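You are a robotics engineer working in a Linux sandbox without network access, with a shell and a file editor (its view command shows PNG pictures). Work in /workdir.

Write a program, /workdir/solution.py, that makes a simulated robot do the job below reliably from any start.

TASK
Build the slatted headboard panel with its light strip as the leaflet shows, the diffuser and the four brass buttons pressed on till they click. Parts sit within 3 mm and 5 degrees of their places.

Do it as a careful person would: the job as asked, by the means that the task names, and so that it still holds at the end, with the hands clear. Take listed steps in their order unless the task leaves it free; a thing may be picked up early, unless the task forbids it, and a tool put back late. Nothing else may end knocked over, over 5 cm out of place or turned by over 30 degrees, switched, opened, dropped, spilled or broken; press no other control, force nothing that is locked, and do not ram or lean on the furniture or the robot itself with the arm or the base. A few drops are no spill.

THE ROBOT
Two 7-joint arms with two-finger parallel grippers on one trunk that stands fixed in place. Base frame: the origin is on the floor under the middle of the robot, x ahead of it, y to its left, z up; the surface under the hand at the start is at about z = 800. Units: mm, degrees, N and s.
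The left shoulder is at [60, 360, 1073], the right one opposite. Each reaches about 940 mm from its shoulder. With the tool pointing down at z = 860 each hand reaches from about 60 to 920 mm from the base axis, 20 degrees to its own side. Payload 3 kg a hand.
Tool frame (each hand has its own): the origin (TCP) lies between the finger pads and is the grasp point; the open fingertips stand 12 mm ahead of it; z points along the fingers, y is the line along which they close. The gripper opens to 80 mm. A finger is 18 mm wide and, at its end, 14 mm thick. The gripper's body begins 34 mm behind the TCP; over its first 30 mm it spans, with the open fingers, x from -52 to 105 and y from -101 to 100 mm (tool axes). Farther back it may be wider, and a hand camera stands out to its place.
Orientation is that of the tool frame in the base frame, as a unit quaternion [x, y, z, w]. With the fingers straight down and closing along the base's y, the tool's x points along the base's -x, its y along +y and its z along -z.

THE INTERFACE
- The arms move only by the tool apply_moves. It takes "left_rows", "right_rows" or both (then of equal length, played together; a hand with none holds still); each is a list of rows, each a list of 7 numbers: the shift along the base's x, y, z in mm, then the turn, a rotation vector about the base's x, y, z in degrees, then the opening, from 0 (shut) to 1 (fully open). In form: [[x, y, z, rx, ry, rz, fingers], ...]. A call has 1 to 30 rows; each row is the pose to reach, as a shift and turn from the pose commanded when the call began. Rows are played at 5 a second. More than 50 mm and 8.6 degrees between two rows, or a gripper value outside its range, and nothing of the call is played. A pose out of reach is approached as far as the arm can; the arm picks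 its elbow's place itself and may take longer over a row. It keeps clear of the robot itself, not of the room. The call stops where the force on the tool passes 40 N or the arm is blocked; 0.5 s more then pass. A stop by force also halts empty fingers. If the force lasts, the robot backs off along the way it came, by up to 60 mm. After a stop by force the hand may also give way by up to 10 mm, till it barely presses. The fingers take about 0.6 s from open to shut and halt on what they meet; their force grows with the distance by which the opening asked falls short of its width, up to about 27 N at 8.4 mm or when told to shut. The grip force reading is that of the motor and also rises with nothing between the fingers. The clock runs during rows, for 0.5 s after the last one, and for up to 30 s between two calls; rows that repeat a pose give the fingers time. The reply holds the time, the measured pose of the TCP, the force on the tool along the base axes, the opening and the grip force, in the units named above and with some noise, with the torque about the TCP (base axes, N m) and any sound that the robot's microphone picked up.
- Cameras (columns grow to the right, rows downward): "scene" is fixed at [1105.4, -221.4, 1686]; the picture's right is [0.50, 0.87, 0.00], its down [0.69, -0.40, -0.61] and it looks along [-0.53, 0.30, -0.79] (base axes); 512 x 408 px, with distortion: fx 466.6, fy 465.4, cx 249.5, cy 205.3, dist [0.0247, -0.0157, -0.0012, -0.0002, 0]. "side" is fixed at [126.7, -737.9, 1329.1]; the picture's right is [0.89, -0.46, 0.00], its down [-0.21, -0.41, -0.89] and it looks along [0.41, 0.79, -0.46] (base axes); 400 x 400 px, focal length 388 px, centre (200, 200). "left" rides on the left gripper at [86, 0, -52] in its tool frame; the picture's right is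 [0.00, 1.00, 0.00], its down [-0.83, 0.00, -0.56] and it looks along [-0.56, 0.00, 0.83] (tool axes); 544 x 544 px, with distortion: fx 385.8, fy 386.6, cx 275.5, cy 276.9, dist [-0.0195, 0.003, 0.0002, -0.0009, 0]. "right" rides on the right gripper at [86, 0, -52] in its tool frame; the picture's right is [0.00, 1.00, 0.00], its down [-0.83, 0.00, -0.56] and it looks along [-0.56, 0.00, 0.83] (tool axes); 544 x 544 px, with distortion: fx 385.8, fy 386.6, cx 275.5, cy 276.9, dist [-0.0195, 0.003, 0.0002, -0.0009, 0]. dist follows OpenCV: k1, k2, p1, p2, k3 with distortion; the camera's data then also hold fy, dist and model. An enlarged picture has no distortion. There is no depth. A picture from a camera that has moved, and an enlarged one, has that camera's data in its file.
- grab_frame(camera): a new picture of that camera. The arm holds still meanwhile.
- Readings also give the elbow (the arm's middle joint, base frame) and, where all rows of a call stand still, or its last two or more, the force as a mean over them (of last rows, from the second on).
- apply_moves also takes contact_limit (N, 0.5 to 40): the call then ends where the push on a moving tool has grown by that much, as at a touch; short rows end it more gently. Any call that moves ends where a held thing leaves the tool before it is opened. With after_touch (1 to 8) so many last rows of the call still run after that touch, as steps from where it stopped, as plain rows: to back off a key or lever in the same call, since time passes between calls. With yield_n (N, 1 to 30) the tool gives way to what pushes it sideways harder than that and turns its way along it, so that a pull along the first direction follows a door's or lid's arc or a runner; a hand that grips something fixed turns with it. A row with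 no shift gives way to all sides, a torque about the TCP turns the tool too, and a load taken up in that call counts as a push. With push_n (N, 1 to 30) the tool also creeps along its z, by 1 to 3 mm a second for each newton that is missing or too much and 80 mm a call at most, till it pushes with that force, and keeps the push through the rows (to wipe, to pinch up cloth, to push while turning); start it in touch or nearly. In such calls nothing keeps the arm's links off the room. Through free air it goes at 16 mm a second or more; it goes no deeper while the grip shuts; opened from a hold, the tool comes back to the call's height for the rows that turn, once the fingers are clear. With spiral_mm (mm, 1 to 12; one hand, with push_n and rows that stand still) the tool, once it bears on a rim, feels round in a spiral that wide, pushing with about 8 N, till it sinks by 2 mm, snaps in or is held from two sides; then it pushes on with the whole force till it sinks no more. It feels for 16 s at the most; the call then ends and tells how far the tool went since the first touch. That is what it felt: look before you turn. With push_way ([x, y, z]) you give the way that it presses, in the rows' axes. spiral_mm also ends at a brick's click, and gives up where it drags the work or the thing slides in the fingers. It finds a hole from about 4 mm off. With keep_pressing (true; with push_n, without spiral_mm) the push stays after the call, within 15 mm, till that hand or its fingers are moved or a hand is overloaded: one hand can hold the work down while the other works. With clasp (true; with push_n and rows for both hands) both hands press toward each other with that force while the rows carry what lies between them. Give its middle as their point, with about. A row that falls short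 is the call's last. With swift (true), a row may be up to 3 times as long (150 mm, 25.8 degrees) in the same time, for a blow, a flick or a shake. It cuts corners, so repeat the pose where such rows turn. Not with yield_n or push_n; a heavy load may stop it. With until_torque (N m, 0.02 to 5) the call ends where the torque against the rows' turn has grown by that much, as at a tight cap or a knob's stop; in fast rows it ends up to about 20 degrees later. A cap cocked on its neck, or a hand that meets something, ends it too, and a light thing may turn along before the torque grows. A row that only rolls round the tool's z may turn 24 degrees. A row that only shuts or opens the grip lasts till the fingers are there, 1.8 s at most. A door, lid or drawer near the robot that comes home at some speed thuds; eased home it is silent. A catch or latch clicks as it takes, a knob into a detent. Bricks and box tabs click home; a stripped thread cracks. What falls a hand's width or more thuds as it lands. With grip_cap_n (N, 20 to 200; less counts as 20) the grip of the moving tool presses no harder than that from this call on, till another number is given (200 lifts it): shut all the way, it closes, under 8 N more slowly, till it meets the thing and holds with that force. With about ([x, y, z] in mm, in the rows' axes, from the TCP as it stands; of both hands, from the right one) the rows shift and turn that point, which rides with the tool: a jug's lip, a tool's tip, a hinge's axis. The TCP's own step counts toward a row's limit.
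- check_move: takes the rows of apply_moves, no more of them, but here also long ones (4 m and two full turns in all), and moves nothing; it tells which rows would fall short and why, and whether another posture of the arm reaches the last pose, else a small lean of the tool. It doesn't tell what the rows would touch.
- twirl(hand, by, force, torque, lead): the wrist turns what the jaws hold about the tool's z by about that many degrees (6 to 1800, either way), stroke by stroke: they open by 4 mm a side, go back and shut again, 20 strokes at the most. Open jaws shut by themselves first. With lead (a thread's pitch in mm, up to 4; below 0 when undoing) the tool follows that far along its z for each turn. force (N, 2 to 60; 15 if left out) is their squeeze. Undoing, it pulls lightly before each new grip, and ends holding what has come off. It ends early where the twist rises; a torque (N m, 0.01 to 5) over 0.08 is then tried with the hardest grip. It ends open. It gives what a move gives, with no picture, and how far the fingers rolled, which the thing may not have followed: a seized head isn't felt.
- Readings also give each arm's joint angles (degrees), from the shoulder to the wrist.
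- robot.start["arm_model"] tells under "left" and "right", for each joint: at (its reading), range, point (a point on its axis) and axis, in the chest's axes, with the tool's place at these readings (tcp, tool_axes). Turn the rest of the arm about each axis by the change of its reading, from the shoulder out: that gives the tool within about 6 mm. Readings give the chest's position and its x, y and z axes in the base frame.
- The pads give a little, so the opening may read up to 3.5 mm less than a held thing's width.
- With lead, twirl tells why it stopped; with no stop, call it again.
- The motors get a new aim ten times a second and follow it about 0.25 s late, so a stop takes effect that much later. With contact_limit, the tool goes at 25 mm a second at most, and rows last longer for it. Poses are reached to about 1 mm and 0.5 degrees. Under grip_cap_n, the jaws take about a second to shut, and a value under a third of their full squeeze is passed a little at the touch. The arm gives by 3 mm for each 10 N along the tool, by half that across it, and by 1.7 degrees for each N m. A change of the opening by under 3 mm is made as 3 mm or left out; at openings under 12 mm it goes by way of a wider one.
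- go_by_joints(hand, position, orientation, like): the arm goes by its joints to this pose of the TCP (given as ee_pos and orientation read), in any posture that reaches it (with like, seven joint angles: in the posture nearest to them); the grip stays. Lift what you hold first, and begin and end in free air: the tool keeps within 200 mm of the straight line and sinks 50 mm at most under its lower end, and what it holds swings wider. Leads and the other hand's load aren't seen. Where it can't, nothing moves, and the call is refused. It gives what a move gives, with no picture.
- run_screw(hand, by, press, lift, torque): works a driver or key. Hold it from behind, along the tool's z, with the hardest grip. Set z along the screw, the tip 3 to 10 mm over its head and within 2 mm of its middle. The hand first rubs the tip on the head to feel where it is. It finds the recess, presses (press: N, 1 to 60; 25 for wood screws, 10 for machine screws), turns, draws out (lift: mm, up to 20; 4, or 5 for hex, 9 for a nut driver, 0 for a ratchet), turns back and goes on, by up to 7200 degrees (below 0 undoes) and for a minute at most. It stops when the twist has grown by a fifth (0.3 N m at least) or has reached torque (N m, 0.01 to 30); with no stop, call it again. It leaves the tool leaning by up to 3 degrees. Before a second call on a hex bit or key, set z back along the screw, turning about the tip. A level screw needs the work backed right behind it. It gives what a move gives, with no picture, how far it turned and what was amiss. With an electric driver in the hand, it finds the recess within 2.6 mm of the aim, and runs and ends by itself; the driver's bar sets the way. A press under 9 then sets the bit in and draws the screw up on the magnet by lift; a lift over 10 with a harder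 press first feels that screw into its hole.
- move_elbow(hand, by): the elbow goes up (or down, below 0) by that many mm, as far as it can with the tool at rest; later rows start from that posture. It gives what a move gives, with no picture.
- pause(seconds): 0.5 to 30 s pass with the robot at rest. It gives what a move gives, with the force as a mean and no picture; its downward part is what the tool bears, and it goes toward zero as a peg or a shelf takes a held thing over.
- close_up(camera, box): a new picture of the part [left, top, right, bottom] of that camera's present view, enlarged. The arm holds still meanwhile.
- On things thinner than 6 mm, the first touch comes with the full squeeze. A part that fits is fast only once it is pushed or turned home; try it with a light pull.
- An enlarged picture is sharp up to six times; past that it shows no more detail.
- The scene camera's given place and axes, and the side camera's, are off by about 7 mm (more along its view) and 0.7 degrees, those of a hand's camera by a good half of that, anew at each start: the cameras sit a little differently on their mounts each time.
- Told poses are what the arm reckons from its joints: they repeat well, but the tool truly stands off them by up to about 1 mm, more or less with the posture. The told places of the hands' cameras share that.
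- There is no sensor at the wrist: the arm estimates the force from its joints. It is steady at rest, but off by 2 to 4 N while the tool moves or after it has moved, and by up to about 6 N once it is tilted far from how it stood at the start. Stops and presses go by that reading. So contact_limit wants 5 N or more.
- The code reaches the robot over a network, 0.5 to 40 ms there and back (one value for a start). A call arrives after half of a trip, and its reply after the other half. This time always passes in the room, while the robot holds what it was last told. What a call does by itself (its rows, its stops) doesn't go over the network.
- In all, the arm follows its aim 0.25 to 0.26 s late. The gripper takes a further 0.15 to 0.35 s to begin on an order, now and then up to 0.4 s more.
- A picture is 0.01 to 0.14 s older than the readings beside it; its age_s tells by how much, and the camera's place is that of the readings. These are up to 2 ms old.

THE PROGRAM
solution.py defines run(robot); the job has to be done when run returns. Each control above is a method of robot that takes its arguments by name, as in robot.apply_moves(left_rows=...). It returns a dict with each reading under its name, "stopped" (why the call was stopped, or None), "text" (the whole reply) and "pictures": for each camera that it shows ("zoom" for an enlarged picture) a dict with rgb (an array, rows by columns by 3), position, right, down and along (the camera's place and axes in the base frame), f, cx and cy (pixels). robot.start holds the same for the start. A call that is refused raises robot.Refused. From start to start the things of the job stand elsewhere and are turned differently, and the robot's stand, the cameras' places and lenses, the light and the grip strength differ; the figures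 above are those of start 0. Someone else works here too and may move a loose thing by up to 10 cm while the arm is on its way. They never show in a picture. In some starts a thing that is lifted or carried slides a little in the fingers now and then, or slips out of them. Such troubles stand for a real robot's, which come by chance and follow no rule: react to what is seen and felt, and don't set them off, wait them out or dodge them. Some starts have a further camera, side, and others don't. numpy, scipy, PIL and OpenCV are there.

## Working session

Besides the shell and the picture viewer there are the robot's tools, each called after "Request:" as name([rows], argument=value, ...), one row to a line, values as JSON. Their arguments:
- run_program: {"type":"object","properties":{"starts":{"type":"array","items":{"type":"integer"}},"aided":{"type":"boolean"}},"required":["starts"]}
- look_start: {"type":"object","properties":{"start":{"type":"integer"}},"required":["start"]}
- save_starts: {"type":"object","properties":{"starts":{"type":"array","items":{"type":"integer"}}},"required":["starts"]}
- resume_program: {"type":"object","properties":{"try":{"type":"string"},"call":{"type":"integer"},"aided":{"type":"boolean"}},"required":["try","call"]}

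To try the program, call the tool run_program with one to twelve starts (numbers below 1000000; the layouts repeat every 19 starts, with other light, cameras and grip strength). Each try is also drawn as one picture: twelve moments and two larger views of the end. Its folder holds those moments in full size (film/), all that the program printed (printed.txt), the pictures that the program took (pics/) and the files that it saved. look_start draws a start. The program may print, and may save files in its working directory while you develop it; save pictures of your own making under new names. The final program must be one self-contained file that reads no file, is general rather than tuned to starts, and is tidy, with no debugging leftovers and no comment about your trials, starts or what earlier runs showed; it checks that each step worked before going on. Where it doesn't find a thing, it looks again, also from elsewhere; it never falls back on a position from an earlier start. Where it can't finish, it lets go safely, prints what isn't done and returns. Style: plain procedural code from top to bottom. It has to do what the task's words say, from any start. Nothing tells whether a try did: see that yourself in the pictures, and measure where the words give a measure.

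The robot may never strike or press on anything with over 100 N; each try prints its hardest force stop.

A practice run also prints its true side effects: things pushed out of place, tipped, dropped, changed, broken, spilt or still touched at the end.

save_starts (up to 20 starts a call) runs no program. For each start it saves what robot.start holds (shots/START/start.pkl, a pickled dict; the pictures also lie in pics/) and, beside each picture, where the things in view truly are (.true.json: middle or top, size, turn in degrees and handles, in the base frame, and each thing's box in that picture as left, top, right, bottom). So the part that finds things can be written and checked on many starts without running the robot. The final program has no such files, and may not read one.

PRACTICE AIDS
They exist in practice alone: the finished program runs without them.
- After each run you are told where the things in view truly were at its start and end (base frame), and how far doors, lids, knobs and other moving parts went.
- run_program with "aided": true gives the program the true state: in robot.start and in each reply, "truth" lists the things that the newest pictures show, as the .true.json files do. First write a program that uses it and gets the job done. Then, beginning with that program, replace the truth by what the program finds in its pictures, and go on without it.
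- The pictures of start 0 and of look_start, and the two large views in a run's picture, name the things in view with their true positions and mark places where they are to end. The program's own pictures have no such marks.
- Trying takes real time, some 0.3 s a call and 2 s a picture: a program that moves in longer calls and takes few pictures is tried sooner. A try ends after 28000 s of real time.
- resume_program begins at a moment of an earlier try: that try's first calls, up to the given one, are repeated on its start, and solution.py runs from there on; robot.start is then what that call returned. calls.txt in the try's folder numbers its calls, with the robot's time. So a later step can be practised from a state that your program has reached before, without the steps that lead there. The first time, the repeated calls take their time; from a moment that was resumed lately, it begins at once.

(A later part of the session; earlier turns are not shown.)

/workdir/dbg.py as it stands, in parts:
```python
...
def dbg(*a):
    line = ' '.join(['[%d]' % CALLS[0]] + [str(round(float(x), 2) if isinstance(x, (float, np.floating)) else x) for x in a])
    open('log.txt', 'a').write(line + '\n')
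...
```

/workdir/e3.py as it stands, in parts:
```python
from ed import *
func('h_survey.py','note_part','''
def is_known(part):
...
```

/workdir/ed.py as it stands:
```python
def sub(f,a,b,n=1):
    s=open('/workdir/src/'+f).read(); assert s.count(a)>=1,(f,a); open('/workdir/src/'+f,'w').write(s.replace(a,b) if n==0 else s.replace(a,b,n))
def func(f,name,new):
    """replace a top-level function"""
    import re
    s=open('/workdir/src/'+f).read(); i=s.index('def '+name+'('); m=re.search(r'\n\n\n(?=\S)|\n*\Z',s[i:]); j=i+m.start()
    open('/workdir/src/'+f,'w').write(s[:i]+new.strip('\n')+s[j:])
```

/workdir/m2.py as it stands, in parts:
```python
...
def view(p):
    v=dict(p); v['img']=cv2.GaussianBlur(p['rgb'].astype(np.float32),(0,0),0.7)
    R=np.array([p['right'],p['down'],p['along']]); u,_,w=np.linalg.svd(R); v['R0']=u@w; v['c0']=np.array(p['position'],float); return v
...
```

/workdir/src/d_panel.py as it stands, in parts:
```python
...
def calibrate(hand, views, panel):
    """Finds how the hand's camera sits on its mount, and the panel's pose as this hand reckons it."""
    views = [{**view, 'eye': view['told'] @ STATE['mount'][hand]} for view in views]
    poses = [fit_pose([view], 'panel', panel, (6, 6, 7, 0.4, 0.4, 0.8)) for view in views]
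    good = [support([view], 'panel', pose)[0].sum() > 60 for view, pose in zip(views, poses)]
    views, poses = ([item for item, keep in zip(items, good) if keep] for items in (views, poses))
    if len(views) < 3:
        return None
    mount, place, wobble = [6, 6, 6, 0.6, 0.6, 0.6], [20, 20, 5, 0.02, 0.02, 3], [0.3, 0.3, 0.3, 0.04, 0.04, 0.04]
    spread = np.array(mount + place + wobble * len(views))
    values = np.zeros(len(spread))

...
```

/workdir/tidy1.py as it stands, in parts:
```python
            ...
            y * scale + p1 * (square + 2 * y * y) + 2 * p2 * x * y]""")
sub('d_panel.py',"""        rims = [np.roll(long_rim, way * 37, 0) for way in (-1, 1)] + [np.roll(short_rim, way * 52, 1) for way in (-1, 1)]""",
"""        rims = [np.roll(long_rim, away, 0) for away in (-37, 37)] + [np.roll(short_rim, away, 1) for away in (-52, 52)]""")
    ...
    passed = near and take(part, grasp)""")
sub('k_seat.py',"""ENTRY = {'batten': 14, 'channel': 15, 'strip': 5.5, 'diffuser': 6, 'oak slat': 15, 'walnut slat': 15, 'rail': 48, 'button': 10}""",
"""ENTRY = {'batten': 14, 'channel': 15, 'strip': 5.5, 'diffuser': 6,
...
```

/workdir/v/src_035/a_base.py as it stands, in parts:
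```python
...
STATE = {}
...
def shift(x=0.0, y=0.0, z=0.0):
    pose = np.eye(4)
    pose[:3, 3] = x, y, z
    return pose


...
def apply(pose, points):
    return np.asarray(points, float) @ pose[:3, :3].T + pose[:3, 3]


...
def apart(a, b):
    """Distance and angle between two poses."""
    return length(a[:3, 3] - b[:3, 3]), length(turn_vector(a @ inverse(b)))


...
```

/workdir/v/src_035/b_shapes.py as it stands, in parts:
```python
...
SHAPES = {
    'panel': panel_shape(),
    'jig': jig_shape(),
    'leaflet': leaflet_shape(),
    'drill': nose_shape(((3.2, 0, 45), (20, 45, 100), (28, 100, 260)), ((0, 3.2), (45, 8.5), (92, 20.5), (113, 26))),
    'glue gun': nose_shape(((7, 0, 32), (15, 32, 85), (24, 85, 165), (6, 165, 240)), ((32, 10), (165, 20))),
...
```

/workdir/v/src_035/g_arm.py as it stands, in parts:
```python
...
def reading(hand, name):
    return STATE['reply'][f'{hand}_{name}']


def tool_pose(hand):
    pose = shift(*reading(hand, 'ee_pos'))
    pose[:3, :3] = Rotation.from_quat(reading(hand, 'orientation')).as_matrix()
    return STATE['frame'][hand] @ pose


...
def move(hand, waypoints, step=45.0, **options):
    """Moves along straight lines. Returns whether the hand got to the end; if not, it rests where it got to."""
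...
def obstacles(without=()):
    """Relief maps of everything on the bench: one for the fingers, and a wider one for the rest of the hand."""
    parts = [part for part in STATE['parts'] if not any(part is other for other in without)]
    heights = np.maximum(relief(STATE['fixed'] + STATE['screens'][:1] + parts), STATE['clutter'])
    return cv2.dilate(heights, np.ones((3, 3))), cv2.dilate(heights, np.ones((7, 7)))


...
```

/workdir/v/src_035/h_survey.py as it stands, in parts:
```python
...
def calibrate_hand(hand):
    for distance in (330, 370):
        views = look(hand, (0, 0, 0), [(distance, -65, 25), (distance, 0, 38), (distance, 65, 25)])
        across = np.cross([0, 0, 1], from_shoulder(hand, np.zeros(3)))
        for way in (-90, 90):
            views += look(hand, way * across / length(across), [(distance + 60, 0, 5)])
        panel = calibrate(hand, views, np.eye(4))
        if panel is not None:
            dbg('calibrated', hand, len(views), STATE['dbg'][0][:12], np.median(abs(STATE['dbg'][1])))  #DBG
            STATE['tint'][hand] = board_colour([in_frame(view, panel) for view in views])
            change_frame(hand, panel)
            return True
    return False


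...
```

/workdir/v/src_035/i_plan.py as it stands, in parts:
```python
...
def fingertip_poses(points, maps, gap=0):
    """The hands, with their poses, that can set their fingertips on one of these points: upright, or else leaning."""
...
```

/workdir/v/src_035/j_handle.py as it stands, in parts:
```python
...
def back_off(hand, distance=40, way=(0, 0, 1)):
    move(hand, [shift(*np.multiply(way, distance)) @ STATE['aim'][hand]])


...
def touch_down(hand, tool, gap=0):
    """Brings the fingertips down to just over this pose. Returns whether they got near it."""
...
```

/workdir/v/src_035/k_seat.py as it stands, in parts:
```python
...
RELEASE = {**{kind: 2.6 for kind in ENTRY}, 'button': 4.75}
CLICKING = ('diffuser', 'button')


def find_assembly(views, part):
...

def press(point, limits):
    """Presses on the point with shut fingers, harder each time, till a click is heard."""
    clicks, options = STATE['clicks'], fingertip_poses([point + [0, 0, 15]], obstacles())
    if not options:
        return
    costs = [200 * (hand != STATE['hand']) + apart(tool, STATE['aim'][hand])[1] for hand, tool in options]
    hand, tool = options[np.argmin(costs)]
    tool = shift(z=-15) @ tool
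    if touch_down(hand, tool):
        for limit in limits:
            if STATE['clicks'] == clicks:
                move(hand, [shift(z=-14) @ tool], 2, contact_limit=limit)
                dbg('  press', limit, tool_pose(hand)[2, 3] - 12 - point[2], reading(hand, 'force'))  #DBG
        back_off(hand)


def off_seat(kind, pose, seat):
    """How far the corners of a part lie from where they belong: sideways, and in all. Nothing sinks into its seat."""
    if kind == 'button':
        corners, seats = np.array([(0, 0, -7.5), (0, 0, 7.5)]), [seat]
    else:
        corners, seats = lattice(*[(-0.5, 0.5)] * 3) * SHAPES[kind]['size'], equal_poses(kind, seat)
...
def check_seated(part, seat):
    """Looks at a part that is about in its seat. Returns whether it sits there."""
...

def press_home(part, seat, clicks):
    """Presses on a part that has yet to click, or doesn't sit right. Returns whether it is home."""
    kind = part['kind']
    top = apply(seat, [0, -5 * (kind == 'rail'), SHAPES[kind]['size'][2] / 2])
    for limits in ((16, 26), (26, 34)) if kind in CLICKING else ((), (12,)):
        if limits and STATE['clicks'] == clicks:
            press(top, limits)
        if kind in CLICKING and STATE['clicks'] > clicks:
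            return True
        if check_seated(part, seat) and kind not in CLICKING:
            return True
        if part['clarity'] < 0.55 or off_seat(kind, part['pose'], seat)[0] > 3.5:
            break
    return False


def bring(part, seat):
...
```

```bash
cd /workdir; grep -h -B3 -A3 "  press 12" runs/0{28,32,33,35}*/log.txt | cut -c1-170 | head -150; grep -h "  press" runs/035*/log.txt | head -20
```

```text
[336]   lowered [0.   0.09 0.13] [-0.5, -3.0, 3.1] False
[342]   assembly [0.07 1.05 0.7 ] -0.06 0.79
[342]   seated walnut slat [ 0.48  1.05 -1.69] [ 2.53 -1.24 -0.4 ] 0.76 4.5
[346]   press 12 -0.17 [-1.8, -0.1, 1.2]
[352]   assembly [0.04 0.87 0.65] -0.1 0.79
[352]   seated walnut slat [ 0.49  1.11 -1.45] [ 3.17 -0.94 -0.37] 0.73 4.13
[356] inspect walnut slat [ 0.2 73.  19.1] yaw 0.2 tilt 1.1 clarity 0.72
--
[66]   lowered [-0.01  0.62  0.66] [-1.2, -0.9, 6.5] False
[72]   assembly [ 0.12 -0.41  0.32] 0.02 0.76
[72]   seated batten [-1.15  0.68  2.38] [-0.48 -1.06 -0.04] 0.79 4.15
[76]   press 12 0.03 [0.2, 0.0, 1.3]
[81]   assembly [ 0.14 -0.32  0.27] 0.0 0.76
[81]   seated batten [-1.16  0.54  2.12] [-0.45 -0.99 -0.05] 0.8 3.81
[81] ==== step 1 batten cpu 94
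[170]   press 16 0.2 [0.6, -2.1, 0.0]
[482]   press 16 0.86 [0.0, 0.1, 2.2]
[508]   press 16 0.61 [0.2, -1.3, 2.2]
[175]   press 16 0.05 [0.8, -0.6, 4.6]
[440]   press 16 -0.33 [-0.7, -0.8, 0.8]
[509]   press 16 -0.33 [-1.0, -0.8, 0.3]
[192]   press 16 -0.2 [-1.6, 0.5, 0.9]
[449]   press 16 0.45 [0.1, -0.3, 1.5]
[532]   press 16 0.55 [0.0, 0.8, 1.0]
[76]   press 12 0.03 [0.2, 0.0, 1.3]
[192]   press 16 2.59 [-0.6, 0.9, -0.8]
[179]   press 16 0.79 [-1.1, 0.8, 2.7]
[180]   press 26 -0.31 [-2.4, 2.1, 3.9]
[406]   press 16 0.87 [-1.5, -1.0, 2.3]
[432]   press 16 0.6 [-1.9, -0.6, 1.9]
[458]   press 16 0.67 [-2.2, -0.9, 1.6]
[176]   press 16 0.2 [-1.2, -1.8, 2.4]
[491]   press 16 0.51 [1.4, -0.6, 1.6]
[191]   press 16 0.47 [-1.2, 0.4, 4.3]
[193]   press 26 -0.53 [-1.4, 1.5, 4.4]
```

```bash
cd /workdir; grep -h "  seated" runs/0{19,28,32,33,35}*/log.txt | awk '{print $NF, $(NF-1), $0}' | sort -n | tail -40 | cut -c1-160; grep -h "  seated" runs/0{19,28,32,33,35}*/log.txt | wc -l
```

```text
2.09 0.9 [206]   seated oak slat [-0.31  0.28 -1.43] [ 0.4  -0.35 -0.15] 0.9 2.09
2.09 0.94 [381]   seated rail [-1.05  0.22  0.45] [-0.07 -1.23 -0.15] 0.94 2.09
2.1 0.75 [292]   seated walnut slat [ 0.25  0.61 -0.08] [ 1.71  0.31 -0.7 ] 0.75 2.1
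2.1 0.94 [374]   seated rail [-1.21  0.03  0.98] [-0.14 -0.54 -0.03] 0.94 2.1
2.12 0.91 [265]   seated oak slat [ 0.02 -0.12 -1.47] [ 0.19 -0.42  0.15] 0.91 2.12
2.14 0.63 [316]   seated walnut slat [ 0.37  0.11 -1.19] [-1.01 -0.5  -0.12] 0.63 2.14
2.15 0.9 [212]   seated oak slat [ 0.08 -0.72 -0.99] [-1.84 -0.29  0.1 ] 0.9 2.15
2.15 0.94 [260]   seated oak slat [ 0.1  -0.12 -1.46] [-0.29 -0.44  0.13] 0.94 2.15
2.17 0.89 [229]   seated oak slat [ 0.32 -0.27 -1.52] [-0.62 -0.25  0.31] 0.89 2.17
2.2 0.82 [357]   seated walnut slat [ 0.24  0.5  -0.71] [ 1.84 -0.53 -0.24] 0.82 2.2
2.21 0.87 [249]   seated oak slat [ 0.23 -0.06 -1.33] [-1.53 -0.39  0.05] 0.87 2.21
2.26 0.9 [237]   seated oak slat [ 0.2   0.16 -1.35] [-0.92 -0.52  0.13] 0.9 2.26
2.31 0.91 [330]   seated oak slat [ 0.29 -0.31 -1.38] [-0.35 -0.55  0.13] 0.91 2.31
2.32 0.92 [274]   seated oak slat [ 0.24 -0.39 -1.34] [-0.14 -0.63  0.06] 0.92 2.32
2.34 0.92 [237]   seated oak slat [ 0.26  0.18 -1.63] [-0.59 -0.42  0.01] 0.92 2.34
2.35 0.74 [323]   seated walnut slat [ 0.19 -0.22 -1.19] [-0.76 -0.6   0.36] 0.74 2.35
2.35 0.93 [244]   seated oak slat [ 0.27 -0.07 -1.33] [-1.52 -0.5  -0.02] 0.93 2.35
2.38 0.89 [397]   seated rail [-0.49 -0.14  0.43] [-0.27 -0.66 -0.48] 0.89 2.38
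2.42 0.88 [218]   seated oak slat [ 0.05 -0.83 -1.07] [-1.82 -0.41  0.11] 0.88 2.42
2.43 0.95 [373]   seated rail [-0.15 -0.42  1.58] [-0.23 -0.61 -0.05] 0.95 2.43
2.45 0.91 [191]   seated oak slat [-0.16 -0.45 -1.36] [-1.69 -0.44  0.07] 0.91 2.45
2.45 0.95 [349]   seated rail [-0.09 -0.13  0.88] [-0.41 -0.82 -0.29] 0.95 2.45
2.5 0.77 [323]   seated walnut slat [-0.07 -0.01  1.34] [-0.89 -0.61  0.48] 0.77 2.5
2.51 0.95 [380]   seated rail [-0.53 -0.31  1.46] [-0.22 -1.16  0.03] 0.95 2.51
2.57 0.79 [297]   seated walnut slat [ 0.31  0.83 -0.56] [ 2.96  0.06 -0.6 ] 0.79 2.57
2.57 0.96 [277]   seated oak slat [ 0.44  0.41 -1.45] [ 1.75 -0.43 -0.03] 0.96 2.57
2.66 0.86 [395]   seated oak slat [ 0.93 -0.89 -0.96] [-2.11 -0.41  0.13] 0.86 2.66
2.66 0.9 [251]   seated oak slat [ 0.21  1.16 -1.05] [ 3.17 -0.17 -0.  ] 0.9 2.66
2.76 0.89 [215]   seated oak slat [ 0.26 -0.77 -1.66] [-1.34 -0.37  0.15] 0.89 2.76
2.77 0.91 [220]   seated oak slat [-0.53  0.98  1.52] [-2.   -0.13  0.24] 0.91 2.77
2.77 0.93 [195]   seated oak slat [-0.25 -0.83 -1.58] [-1.85 -0.36  0.07] 0.93 2.77
2.82 0.91 [269]   seated oak slat [ 0.38 -0.58 -1.5 ] [-1.67 -0.49  0.22] 0.91 2.82
2.89 0.89 [213]   seated oak slat [ 0.06 -0.55 -1.6 ] [-1.13 -0.56  0.36] 0.89 2.89
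2.96 0.92 [294]   seated oak slat [ 0.16  0.64 -1.74] [ 1.35 -0.48 -0.26] 0.92 2.96
3.81 0.8 [81]   seated batten [-1.16  0.54  2.12] [-0.45 -0.99 -0.05] 0.8 3.81
4.13 0.73 [352]   seated walnut slat [ 0.49  1.11 -1.45] [ 3.17 -0.94 -0.37] 0.73 4.13
4.15 0.79 [72]   seated batten [-1.15  0.68  2.38] [-0.48 -1.06 -0.04] 0.79 4.15
4.5 0.76 [342]   seated walnut slat [ 0.48  1.05 -1.69] [ 2.53 -1.24 -0.4 ] 0.76 4.5
5.29 0.42 [432]   seated rail [ 1.93 -0.89  3.77] [-0.37  0.85 -0.22] 0.42 5.29
5.98 0.87 [374]   seated rail [-2.35 -2.49  3.38] [-0.29 -0.57 -0.31] 0.87 5.98
696
```

```bash
cd /workdir; cat > e5.py <<'EOF'
from ed import *
sub('d_panel.py',"""    views = [{**view, 'eye': view['told'] @ STATE['mount'][hand]} for view in views]
    poses = [fit_pose""","""    poses = [fit_pose""")
sub('h_survey.py',"""        panel = calibrate(hand, views, np.eye(4))
        if panel is not None:
""","""        rough = calibrate(hand, views, np.eye(4))
        views = [{**view, 'eye': view['told'] @ STATE['mount'][hand]} for view in views]
        panel = None if rough is None else calibrate(hand, views, rough)
        if panel is not None:
""")
func('k_seat.py','press','''
def press(point, limits):
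    """Presses on the point with shut fingers, harder each time, till a click is heard.

    Returns how far above or below the point the fingertips were stopped.
    """
    clicks, options, miss = STATE['clicks'], fingertip_poses([point + [0, 0, 15]], obstacles()), np.inf
    if not options:
        return miss
    costs = [200 * (hand != STATE['hand']) + apart(tool, STATE['aim'][hand])[1] for hand, tool in options]
    hand, tool = options[np.argmin(costs)]
    tool = shift(z=-15) @ tool
    if touch_down(hand, tool):
        for limit in limits:
            if STATE['clicks'] == clicks:
                move(hand, [shift(z=-14) @ tool], 2, contact_limit=limit)
                miss = abs(tool_pose(hand) - tool)[2, 3]
                dbg('  press', limit, (tool_pose(hand) - tool)[2, 3], reading(hand, 'force'))  #DBG
        back_off(hand)
    return miss
''')
func('k_seat.py','press_home','''
def press_home(part, seat, clicks):
    """Presses on a part that has yet to click, or doesn't seem to sit right. Returns whether it is home."""
    kind = part['kind']
    top, slack = apply(seat, [0, -5 * (kind == 'rail'), SHAPES[kind]['size'][2] / 2]), 5 if kind in DOWELLED else 3.5
    for limits in ((16, 26), (26, 34)) if kind in CLICKING else ((), (12,)):
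        felt_down = bool(limits) and STATE['clicks'] == clicks and press(top, limits) < 1.5
        if kind in CLICKING and STATE['clicks'] > clicks:
            return True
        seen_down = check_seated(part, seat)
        if part['clarity'] <= 0.55 or off_seat(kind, part['pose'], seat)[0] > slack:
            break
        if kind not in CLICKING and (seen_down or felt_down):
            return True
    return False
''')
sub('k_seat.py',"CLICKING = ('diffuser', 'button')\n","CLICKING = ('diffuser', 'button')\nDOWELLED = ('batten', 'rail')\n")
EOF
python e5.py; grep -n "def fingertip_poses" -A22 src/i_plan.py; grep -n "def make_view" -A16 src/*.py; grep -n "'batten'\|'rail'\|'channel'\|'oak slat'" src/b_shapes.py
```

```text
158:def fingertip_poses(points, maps, gap=0):
159-    """The hands, with their poses, that can set their fingertips on one of these points: upright, or else leaning."""
160-    for pitch in (0, -20, 25, -31, 45, -36):
161-        attitude = turn(y=pitch) @ shift(x=-9 * np.sign(pitch), z=12) @ DOWN
162-        tools = [shift(*point) @ turn(z=yaw) @ attitude for point in points for yaw in range(0, 360, 15)]
163-        touches = [(hand, tool) for hand in HANDS for tool in tools if reach(hand, tool) > 15
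164-                   and all(clearance(maps, hand, tool @ shift(z=-back), gap) > 0 for back in (0, 30))]
165-        if touches:
166-            break
167-    return touches
168-
169-
170-def slide_options(part, maps):
171-    """Ways of shifting a part along the bench: the fingertips' poses, the direction, and whether it is drawn.
172-
173-    A button goes with its dome between the fingers. A bar is pushed from behind, or else drawn by its top.
174-    """
175-    frame, size = grasp_frame(part)
176-    directions = [turn(z=yaw)[:3, 0] for yaw in range(0, 360, 15)]
177-    if part['kind'] == 'button':
178-        touches = fingertip_poses(apply(frame, [(0, 0, size[2] / 2 - 2)]), maps, DOME_GAP)
179-        return [([touch for touch in touches if abs(touch[1][:3, 1] @ way) > 0.95], way, True) for way in directions]
180-    options = []
src/c_fit.py:3:def make_view(hand, picture, tool, gap):
src/c_fit.py-4-    told = shift(*picture['position'])
src/c_fit.py-5-    left, _, right = np.linalg.svd(np.array([picture['right'], picture['down'], picture['along']]).T)
src/c_fit.py-6-    told[:3, :3] = left @ right
src/c_fit.py-7-    told = STATE['frame'][hand] @ told
src/c_fit.py-8-    image = cv2.GaussianBlur(picture['rgb'].astype(np.float32), (0, 0), 0.7)
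src/c_fit.py-9-    return {'hand': hand, 'told': told, 'eye': told @ STATE['mount'][hand], 'tool': tool, 'gap': gap,
src/c_fit.py-10-            'image': image, 'faint': 1.5 + 2 * np.median(length(np.diff(image, axis=1))),
src/c_fit.py-11-            'focal': np.array([picture['f'], picture.get('fy') or picture['f']]),
src/c_fit.py-12-            'centre': np.array([picture['cx'], picture['cy']]) - 0.5,
src/c_fit.py-13-            'lens': np.zeros(5) if picture.get('dist') is None else np.array(picture['dist'])}
src/c_fit.py-14-
src/c_fit.py-15-
src/c_fit.py-16-def pixels(view, points):
src/c_fit.py-17-    """Where points given in the camera's frame lie in the picture."""
src/c_fit.py-18-    x, y = (points[..., axis] / np.maximum(points[..., 2], 1) for axis in (0, 1))
src/c_fit.py-19-    k1, k2, p1, p2, _ = view['lens']
138:    'batten': batten_shape(),
139:    'channel': bridge_shape(18, 5),
142:    'oak slat': bridge_shape(27, 0),
144:    'rail': rail_shape(),
```

```bash
cd /workdir; cat src/b_shapes.py src/c_fit.py | grep -v '#DBG$'
```

```text
# ---------------------------------------------------------------- shapes
# An edge is a list of samples (point, direction); a box is (low corner, high corner).

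def line(a, b):
    a, b = np.array(a, float), np.array(b, float)
    span = length(b - a)
    count = int(np.ceil(span / (3 if span < 45 else 6)))
    steps = (np.arange(count)[:, None] + 0.75) / (count + 0.5)
    return np.hstack([a + (b - a) * steps, np.tile((b - a) / span, (count, 1))])


def outline(corners):
    return [line(a, b) for a, b in zip(corners, corners[1:] + corners[:1])]


def rectangle(x, y, z, middle=0.0):
    return outline([(middle - x, -y, z), (middle + x, -y, z), (middle + x, y, z), (middle - x, y, z)])


def circle(x, y, z, radius, count=12):
    angle = np.arange(count) * 2 * np.pi / count
    cos, sin, zero = np.cos(angle), np.sin(angle), np.zeros(count)
    return np.stack([x + radius * cos, y + radius * sin, z + zero, -sin, cos, zero], 1)


def prism(profile, half):
    """The edges of an (x, z) profile drawn out along y."""
    edges = [line((x, -half, z), (x, half, z)) for x, z in profile]
    for y in (-half, half):
        edges += outline([(x, y, z) for x, z in profile])
    return edges


def box(x0, x1, y0, y1, z0, z1):
    return np.array([[x0, y0, z0], [x1, y1, z1]], float)


def make_shape(size, edges, boxes, posts=()):
    """Posts are upright cylinders (x, y, radius, foot, top), whose outline depends on the view."""
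    return {'size': np.array(size, float), 'edges': np.vstack(edges), 'boxes': np.array(boxes), 'posts': posts}


def bridge_shape(height, groove):
    """A slat or the channel: a bar with two notches underneath."""
    top, foot, notch = height / 2, -height / 2, 4 - height / 2
    underside = [(80, foot), (56.5, foot), (56.5, notch), (33.5, notch), (33.5, foot)]
    edges = prism([(-80, top), (80, top)] + underside + [(-x, z) for x, z in underside[::-1]], 10)
    boxes = [box(a, b, -10, 10, foot, top - groove) for a, b in ((-80, -56.5), (-33.5, 33.5), (56.5, 80))]
    boxes.append(box(-80, 80, -10, 10, notch, top - groove))
    if groove:
        edges += rectangle(65.5, 6.5, top) + rectangle(65.5, 6.5, top - groove)
        boxes += [box(-80, 80, a, a + 3.5, notch, top) for a in (-10, 6.5)]
        boxes += [box(a, a + 14.5, -10, 10, notch, top) for a in (-80, 65.5)]
    return make_shape((160, 20, height), edges, boxes)


def batten_shape():
    profile, teeth, last = [(-147.5, -10), (-147.5, 10)], [], -147.5
    for notch in range(-3, 4):
        a, b = notch * NOTCH_PITCH - 10.3, notch * NOTCH_PITCH + 10.3
        profile += [(a - 1.5, 10), (a, 8.5), (a, 0), (b, 0), (b, 8.5), (b + 1.5, 10)]
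        teeth.append(box(last, a, -11, 11, -10, 8.5))
        last = b
    edges = prism(profile + [(147.5, 10), (147.5, -10)], 11)
    edges += [circle(x, 0, z, 4.5) for x in (-133, 133) for z in (-10, 10)]
    teeth.append(box(last, 147.5, -11, 11, -10, 8.5))
    crowns = [tooth + [[1.5, 0, 0], [-1.5, 0, 1.5]] for tooth in teeth]
    return make_shape((295, 22, 20), edges, [box(-147.5, 147.5, -11, 11, -10, 0)] + teeth + crowns)


def rail_shape():
    """The lip points along +y."""
    edges = np.vstack(prism([(-16, -19), (-16, 19), (16, 19), (16, 15), (6, 15), (6, -19)], 150))
    holes = [circle(x, -5, z, 4.5, 16) for x in (-110, 110) for z in (-19, 19)]
    return make_shape((300, 32, 38), [edges[:, [1, 0, 2, 4, 3, 5]]] + holes,
                      [box(-150, 150, -16, 6, -19, 19), box(-150, 150, -16, 16, 15, 19)])


def plain_shape(size, marks):
    x, y, z = np.array(size) / 2
    return make_shape(size, prism([(-x, -z), (-x, z), (x, z), (x, -z)], y) + marks, [box(-x, x, -y, y, -z, z)])


def panel_shape():
    """The frame lies in the middle of the top face."""
    posts = [(x, y, 4, 0, 11) for x, y in SHORT_DOWELS] + [(x, y, 4, 0, 45) for x, y in TALL_DOWELS]
    tips = [circle(x, y, top + 3, 2.4, 8) for x, y, _, _, top in posts]
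    boxes = [box(x - 2.8, x + 2.8, y - 2.8, y + 2.8, 0, top) for x, y, _, _, top in posts]
    return make_shape((210, 300, 12), rectangle(105, 150, 0) + tips, boxes + [box(-105, 105, -150, 150, -12, 0)], posts)


def jig_shape():
    """The work board and the four corners that hold the panel, in the panel's frame."""
    corner = (box(75, 116, 150, 161, BOARD_LEVEL, 0), box(105, 116, 120, 161, BOARD_LEVEL, 0))
    corners = [np.sort(part * [x, y, 1], 0) for part in corner for x in (-1, 1) for y in (-1, 1)]
    return make_shape((340, 900, 12), rectangle(170, 450, BOARD_LEVEL, -40),
                      [box(-210, 130, -450, 450, TABLE_LEVEL, BOARD_LEVEL)] + corners)


def leaflet_shape():
    """The leaning card with its ruled boxes, and its foot plate. The frame lies in the middle of the lower edge."""
    def on_card(y, up):
        return up * 0.5, y, up * 0.866

    edges = outline([on_card(-210, 7), on_card(210, 7), on_card(210, 304), on_card(-210, 304)])
    edges += [line(on_card(-202, up), on_card(202, up)) for up in (14.5, 102, 190, 278)]
    edges += [line(on_card(y, 15), on_card(y, 278)) for y in (-202, 101, 202)]
    steps = [box(up * 0.5 + 1, 160, -210, 210, 0, up * 0.866) for up in range(8, 305, 8)]
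    return make_shape((160, 420, 264), edges, steps + [box(4, 200, -210, 210, 0, 3)])


def nose_shape(sections, rims):
    """The round nose of a tool that overhangs the bench. The frame lies in its tip, z along it."""
    posts = [(0, 0, radius, foot, top) for radius, foot, top in sections]
    boxes = [box(-0.7 * radius, 0.7 * radius, -0.7 * radius, 0.7 * radius, foot, top) for radius, foot, top in sections]
    edges = [circle(0, 0, z, radius, 12 + int(1.5 * radius)) for z, radius in rims]
    return make_shape((56, 56, 260), edges, boxes, posts)


def assembly_shape(parts):
    """The panel with these parts in their seats, as one shape."""
    panel = SHAPES['panel']
    edges, boxes = [panel['edges']], [panel['boxes']]
    for part in parts:
        shape, pose = SHAPES[part['kind']], part['pose']
        edges.append(np.hstack([apply(pose, shape['edges'][:, :3]), shape['edges'][:, 3:] @ pose[:3, :3].T]))
        boxes.append(np.sort(apply(pose, shape['boxes']), 1))
    return make_shape(panel['size'], edges, np.vstack(boxes), panel['posts'])


LED_PLACES = (np.arange(8) - 3.5) * 15
SHAPES = {
    'panel': panel_shape(),
    'jig': jig_shape(),
    'leaflet': leaflet_shape(),
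    'drill': nose_shape(((3.2, 0, 45), (20, 45, 100), (28, 100, 260)), ((0, 3.2), (45, 8.5), (92, 20.5), (113, 26))),
    'glue gun': nose_shape(((7, 0, 32), (15, 32, 85), (24, 85, 165), (6, 165, 240)), ((32, 10), (165, 20))),
    'batten': batten_shape(),
    'channel': bridge_shape(18, 5),
    'strip': plain_shape((130, 12, 10.6), [edge for x in LED_PLACES for edge in rectangle(3, 3, 5.6, x)]),
    'diffuser': plain_shape((160, 20, 9), rectangle(65.5, 6.5, -4.5)),
    'oak slat': bridge_shape(27, 0),
    'walnut slat': bridge_shape(27, 0),
    'rail': rail_shape(),
    'button': make_shape((18, 18, 15), [circle(0, 0, -7.5, 9, 28)],
                         [box(-x, x, -y, y, -7.5, 7.5) for x, y in ((8.5, 4), (7, 7), (4, 8.5))]),
}


def post_edges(eye, x, y, radius, foot, top):
    toward = np.arctan2(eye[1] - y, eye[0] - x)
    spread = np.arccos(min(radius / np.hypot(eye[0] - x, eye[1] - y), 1))
    rims = [(x + radius * np.cos(angle), y + radius * np.sin(angle)) for angle in (toward - spread, toward + spread)]
    return [line((*rim, foot), (*rim, top)) for rim in rims]


def button_edges(eye):
    """What this eye sees of a button: the rims of its base, hole and dome, and its outline."""
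    base, shoulder = SHAPES['button']['edges'], circle(0, 0, 3.7, 9, 28)
    outward = base[:, :3] * [1 / 9, 1 / 9, 0]
    side_seen = ((eye - base[:, :3]) * outward).sum(1) > 0
    dome_seen = ((eye - shoulder[:, :3]) * (outward + [0, 0, 1])).sum(1) > 0
    edges = [base[side_seen | (eye[2] < -7.5)], shoulder[side_seen | dome_seen]]
    if np.hypot(*eye[:2]) > 0.2 * length(eye):
        edges += post_edges(eye, 0, 0, 9, -7.5, 3.7)
    if eye[2] < -0.25 * length(eye):
        edges.append(circle(0, 0, -7.5, 4.2, 20))
    axes = np.linalg.svd([eye - [0, 0, -5]])[2][[1, 2, 0]]
    dome = circle(0, 0, 0, 12.5, 40).reshape(-1, 2, 3) @ axes + [[0, 0, -5], [0, 0, 0]]
    return np.vstack(edges + [dome[dome[:, 0, 2] > 4.5].reshape(-1, 6)])


def finger_boxes(gap):
    """Both fingers in the tool frame."""
    steps = ((14, -6, 12), (18, -15, -6), (22, -24, -15), (26, -34, -24))
    one = [box(-9, 9, gap / 2, gap / 2 + thickness, back, front) for thickness, back, front in steps]
    return np.array(one + [np.sort(part * [1, -1, 1], 0) for part in one])


# ---------------------------------------------------------------- fitting shapes to pictures

def make_view(hand, picture, tool, gap):
    told = shift(*picture['position'])
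    left, _, right = np.linalg.svd(np.array([picture['right'], picture['down'], picture['along']]).T)
    told[:3, :3] = left @ right
    told = STATE['frame'][hand] @ told
    image = cv2.GaussianBlur(picture['rgb'].astype(np.float32), (0, 0), 0.7)
    return {'hand': hand, 'told': told, 'eye': told @ STATE['mount'][hand], 'tool': tool, 'gap': gap,
            'image': image, 'faint': 1.5 + 2 * np.median(length(np.diff(image, axis=1))),
            'focal': np.array([picture['f'], picture.get('fy') or picture['f']]),
            'centre': np.array([picture['cx'], picture['cy']]) - 0.5,
            'lens': np.zeros(5) if picture.get('dist') is None else np.array(picture['dist'])}


def pixels(view, points):
    """Where points given in the camera's frame lie in the picture."""
    x, y = (points[..., axis] / np.maximum(points[..., 2], 1) for axis in (0, 1))
    k1, k2, p1, p2, _ = view['lens']
    square = np.minimum(x * x + y * y, 2)
    scale = 1 + k1 * square + k2 * square ** 2
    bent = [x * scale + 2 * p1 * x * y + p2 * (square + 2 * x * x),
            y * scale + p1 * (square + 2 * y * y) + 2 * p2 * x * y]
    return view['centre'] + view['focal'] * np.stack(bent, -1)


def project(view, points):
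    return pixels(view, apply(inverse(view['eye']), points))


def ground_point(view, point, level):
    """Where the line of sight through the point meets this level."""
    eye = view['eye'][:3, 3]
    return eye + (point - eye) * (level - eye[2]) / (point[..., 2:] - eye[2])


def sample(image, spots):
    flat = spots.reshape(len(spots), -1, 2).astype(np.float32)
    values = cv2.remap(image, flat[..., 0], flat[..., 1], cv2.INTER_LINEAR, borderMode=cv2.BORDER_REPLICATE)
    return values.reshape(spots.shape[:-1] + image.shape[2:])


def behind(points, eye, pose, boxes, grow=-0.15):
    """Which points the boxes hide from the eye."""
    start = apply(inverse(pose), points)[:, None]
    ray = apply(inverse(pose), eye) - start + 1e-9
    a, b = (boxes[:, 0] - grow - start) / ray, (boxes[:, 1] + grow - start) / ray
    return (np.maximum(np.minimum(a, b).max(2), 0) < np.minimum(np.maximum(a, b).min(2), 1)).any(1)


def in_sight(view, points, things=()):
    """Which points are in the picture and hidden neither by the fingers nor by these things."""
    spots, eye = project(view, points), view['eye'][:3, 3]
    seen = (spots.min(1) > 4) & (spots.max(1) < view['image'].shape[0] - 5)
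    seen &= ~behind(points, eye, view['tool'], finger_boxes(view['gap'] + 1), 1)
    for thing in things:
        seen &= ~behind(points, eye, thing['pose'], SHAPES[thing['kind']]['boxes'])
    return seen


def visible_edges(view, kind, pose, others):
    """The samples of a shape's edges that this view shows, in the shape's frame."""
    eye, shape = apply(inverse(pose), view['eye'][:3, 3]), SHAPES[kind]
    if kind == 'button':
        edges = button_edges(eye)
    else:
        edges = np.vstack([shape['edges']] + [edge for post in shape['posts'] for edge in post_edges(eye, *post)])
        others = [{'kind': kind, 'pose': pose}, *others]
    ray = eye - edges[:, :3]
    across = length(np.cross(ray, edges[:, 3:])) > 0.25 * length(ray)
    return edges[across & in_sight(view, apply(pose, edges[:, :3]), others)]


def trace_edges(view, kind, pose, band, others=()):
    """Samples the picture's contrast across each visible edge, band mm to either side."""
    edges = visible_edges(view, kind, pose, others)
    if len(edges) < 3:
        return None
    relative = inverse(view['eye']) @ pose
    points = edges[:, :3]
    spots = pixels(view, apply(relative, points))
    along = pixels(view, apply(relative, points + 0.2 * edges[:, 3:])) - spots
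    along /= length(along)[:, None]
    normal = along[:, ::-1] * [-1, 1]
    scale = view['focal'][0] / np.maximum(apply(relative, points)[:, 2], 30)
    half = int(2 * min(max(band * np.median(scale), 2), 70)) + 4
    steps = np.arange(-half - 1, half + 2) / 2
    grid = (spots[:, None, None] + steps[:, None, None] * normal[:, None, None]
            + np.array([-1.5, 0, 1.5])[:, None] * along[:, None, None])
    colours = sample(view['image'], grid).mean(2)
    contrast = length(colours[:, 2:] - colours[:, :-2])
    crest = (contrast / (maximum_filter1d(contrast, 7, axis=1) + 1e-6)) ** 4
    moved = [pixels(view, apply(relative @ twist(0.01 * step), points)) for step in np.eye(6)]
    slopes = np.stack([((other - spots) * normal).sum(1) / 0.01 for other in moved], 1)
    return {'view': view, 'points': points, 'lengthwise': abs(edges[:, 3]) > 0.99, 'spots': spots, 'normal': normal,
            'scale': scale, 'half': half, 'slopes': slopes, 'contrast': contrast,
            'ridge': crest * contrast ** 2 / (contrast ** 2 + view['faint'] ** 2)}


def nearest_crests(trace, band):
    """Offset in pixels, and weight, of the likeliest crest near each edge sample."""
    contrast, half = trace['contrast'], trace['half']
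    steps = np.arange(-half + 1, half) / 2
    peak = (contrast[:, 1:-1] >= contrast[:, 2:]) & (contrast[:, 1:-1] >= contrast[:, :-2])
    width = np.maximum(0.6 * band * trace['scale'], 1.0)[:, None]
    merit = peak * np.minimum(contrast[:, 1:-1], 20) * np.exp(-0.5 * (steps / width) ** 2)
    rows, best = np.arange(len(merit)), merit.argmax(1)
    before, at, after = (contrast[rows, best + step] for step in range(3))
    offset = steps[best] + 0.25 * (before - after) / np.minimum(before - 2 * at + after, -1e-6)
    return offset, (merit.max(1) > 1.2) * np.minimum(at / 12, 1)


def traces_of(views, kind, pose, band, others):
    traces = [trace_edges(view, kind, pose, band, others) for view in views]
    return [trace for trace in traces if trace]


def search_pose(views, kind, pose, spread, others=()):
    """The pose, within about this spread of shifts and turns, whose edges meet most contrast."""
    spread = np.array(spread, float)
    size = SHAPES[kind]['size']
    sweeps = spread * [1, 1, 1, size[1] / 115, size[0] / 170, size[0] / 170]
    traces = traces_of(views, kind, pose, 2.2 * sweeps.max(), others)
    if not traces:
        return pose
    random = np.random.default_rng(0)
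    elite, cover = np.zeros((1, 6)), np.diag(spread ** 2)
    coarseness = min(800 ** (-sweeps.max() / sweeps.sum()), 0.1)
    for stage in range(5 if coarseness > 0.02 else 2):
        tries = elite[random.integers(len(elite), size=800)] + random.multivariate_normal(np.zeros(6), cover, 800)
        tries = np.vstack([elite, tries])
        score = -0.5 * ((tries / (spread + 1e-6)) ** 2).sum(1)
        for trace in traces:
            ridge = gaussian_filter1d(trace['ridge'], max(coarseness * 0.65 ** stage * trace['half'], 1.2), axis=1)
            ridge = np.pad(ridge - ridge.mean(1, keepdims=True), ((0, 0), (1, 1)))
            index = np.clip(2 * trace['slopes'] @ tries.T + trace['half'] + 1.5, 0, ridge.shape[1] - 1).astype(int)
            score += np.take_along_axis(ridge, index, 1).sum(0)
        elite = tries[np.argsort(-score)[:25]]
        cover = 0.3 * np.cov(elite.T) + 0.1 * cover
    return pose @ twist(elite[0])


def polish_pose(views, kind, pose, spread, others=(), bands=(2, 1.2, 0.8)):
    """Least squares on the nearest crests; the spread says how far the given pose is trusted."""
    firmness, total = 1 / (np.array(spread, float) + 1e-4) ** 2, np.zeros(6)
    for band in bands:
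        traces = traces_of(views, kind, pose, band, others)
        if not traces:
            break
        offset, weight = np.hstack([nearest_crests(trace, band) for trace in traces])
        slopes = np.vstack([trace['slopes'] for trace in traces])
        noise = np.hstack([np.maximum(0.2 * band * trace['scale'], 0.4) for trace in traces])
        step = np.zeros(6)
        for _ in range(5):
            trust = weight / (noise ** 2 + (offset - slopes @ step) ** 2) / 4
            step = np.linalg.solve((slopes.T * trust) @ slopes + np.diag(firmness),
                                   slopes.T @ (trust * offset) - firmness * total)
        pose, total = pose @ twist(step), total + step
    return pose


def support(views, kind, pose, others=()):
    """How clearly (0 to 1) the pictures show each visible edge sample, and which samples run lengthwise."""
    values, lengthwise = [np.zeros(0)], [np.zeros(0, bool)]
    for trace in traces_of(views, kind, pose, 1, others):
        slack = int(round(2 * max(0.75, 0.3 * np.median(trace['scale']))))
        values.append(trace['ridge'][:, trace['half'] - slack:trace['half'] + slack + 1].max(1))
        lengthwise.append(trace['lengthwise'])
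    return np.hstack(values), np.hstack(lengthwise)


def share(values):
    """The mean, a little lower where the values are few."""
    return values.sum() / (len(values) + 2)


def clarity(views, kind, pose, others=()):
    """How far the pictures bear out both the long and the short edges of a shape."""
    values, lengthwise = support(views, kind, pose, others)
    return share(values) if kind == 'button' else np.sqrt(share(values[lengthwise]) * share(values[~lengthwise]))


def evidence(views, kind, pose, others=()):
    """Grows with each edge sample that the pictures show, and falls with each that they don't."""
    return (support(views, kind, pose, others)[0] - 0.55).sum()


def likelier_way_up(views, kind, pose, others=()):
    """A bar has much the same outline upside down; only its notches, groove or lamps tell."""
    flipped = polish_pose(views, kind, pose @ turn(x=180), (0.5, 0.3, 0.3, 0.3, 0.2, 0.2), others)
    return flipped if evidence(views, kind, flipped, others) > max(evidence(views, kind, pose, others), 0) + 8 else pose


def fit_pose(views, kind, pose, spread, others=()):
    return polish_pose(views, kind, search_pose(views, kind, pose, spread, others), spread, others)


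def top_view(view, middle, half, step, others=()):
    """The picture laid onto a level square, rows along x. Also returns the points, and which are in sight."""
    offsets = np.arange(-half, half + step / 2, step)
    points = lattice(middle[0] + offsets, middle[1] + offsets, [middle[2]]).reshape(len(offsets), -1, 3)
    coarse = ground_point(view, points[::4, ::4], TABLE_LEVEL)
    seen = in_sight(view, coarse.reshape(-1, 3), others).reshape(coarse.shape[:2]).astype(np.uint8)
    seen = cv2.resize(cv2.erode(seen, None), points.shape[:2], interpolation=cv2.INTER_NEAREST) > 0
    return sample(view['image'], project(view, points)), points, seen
```

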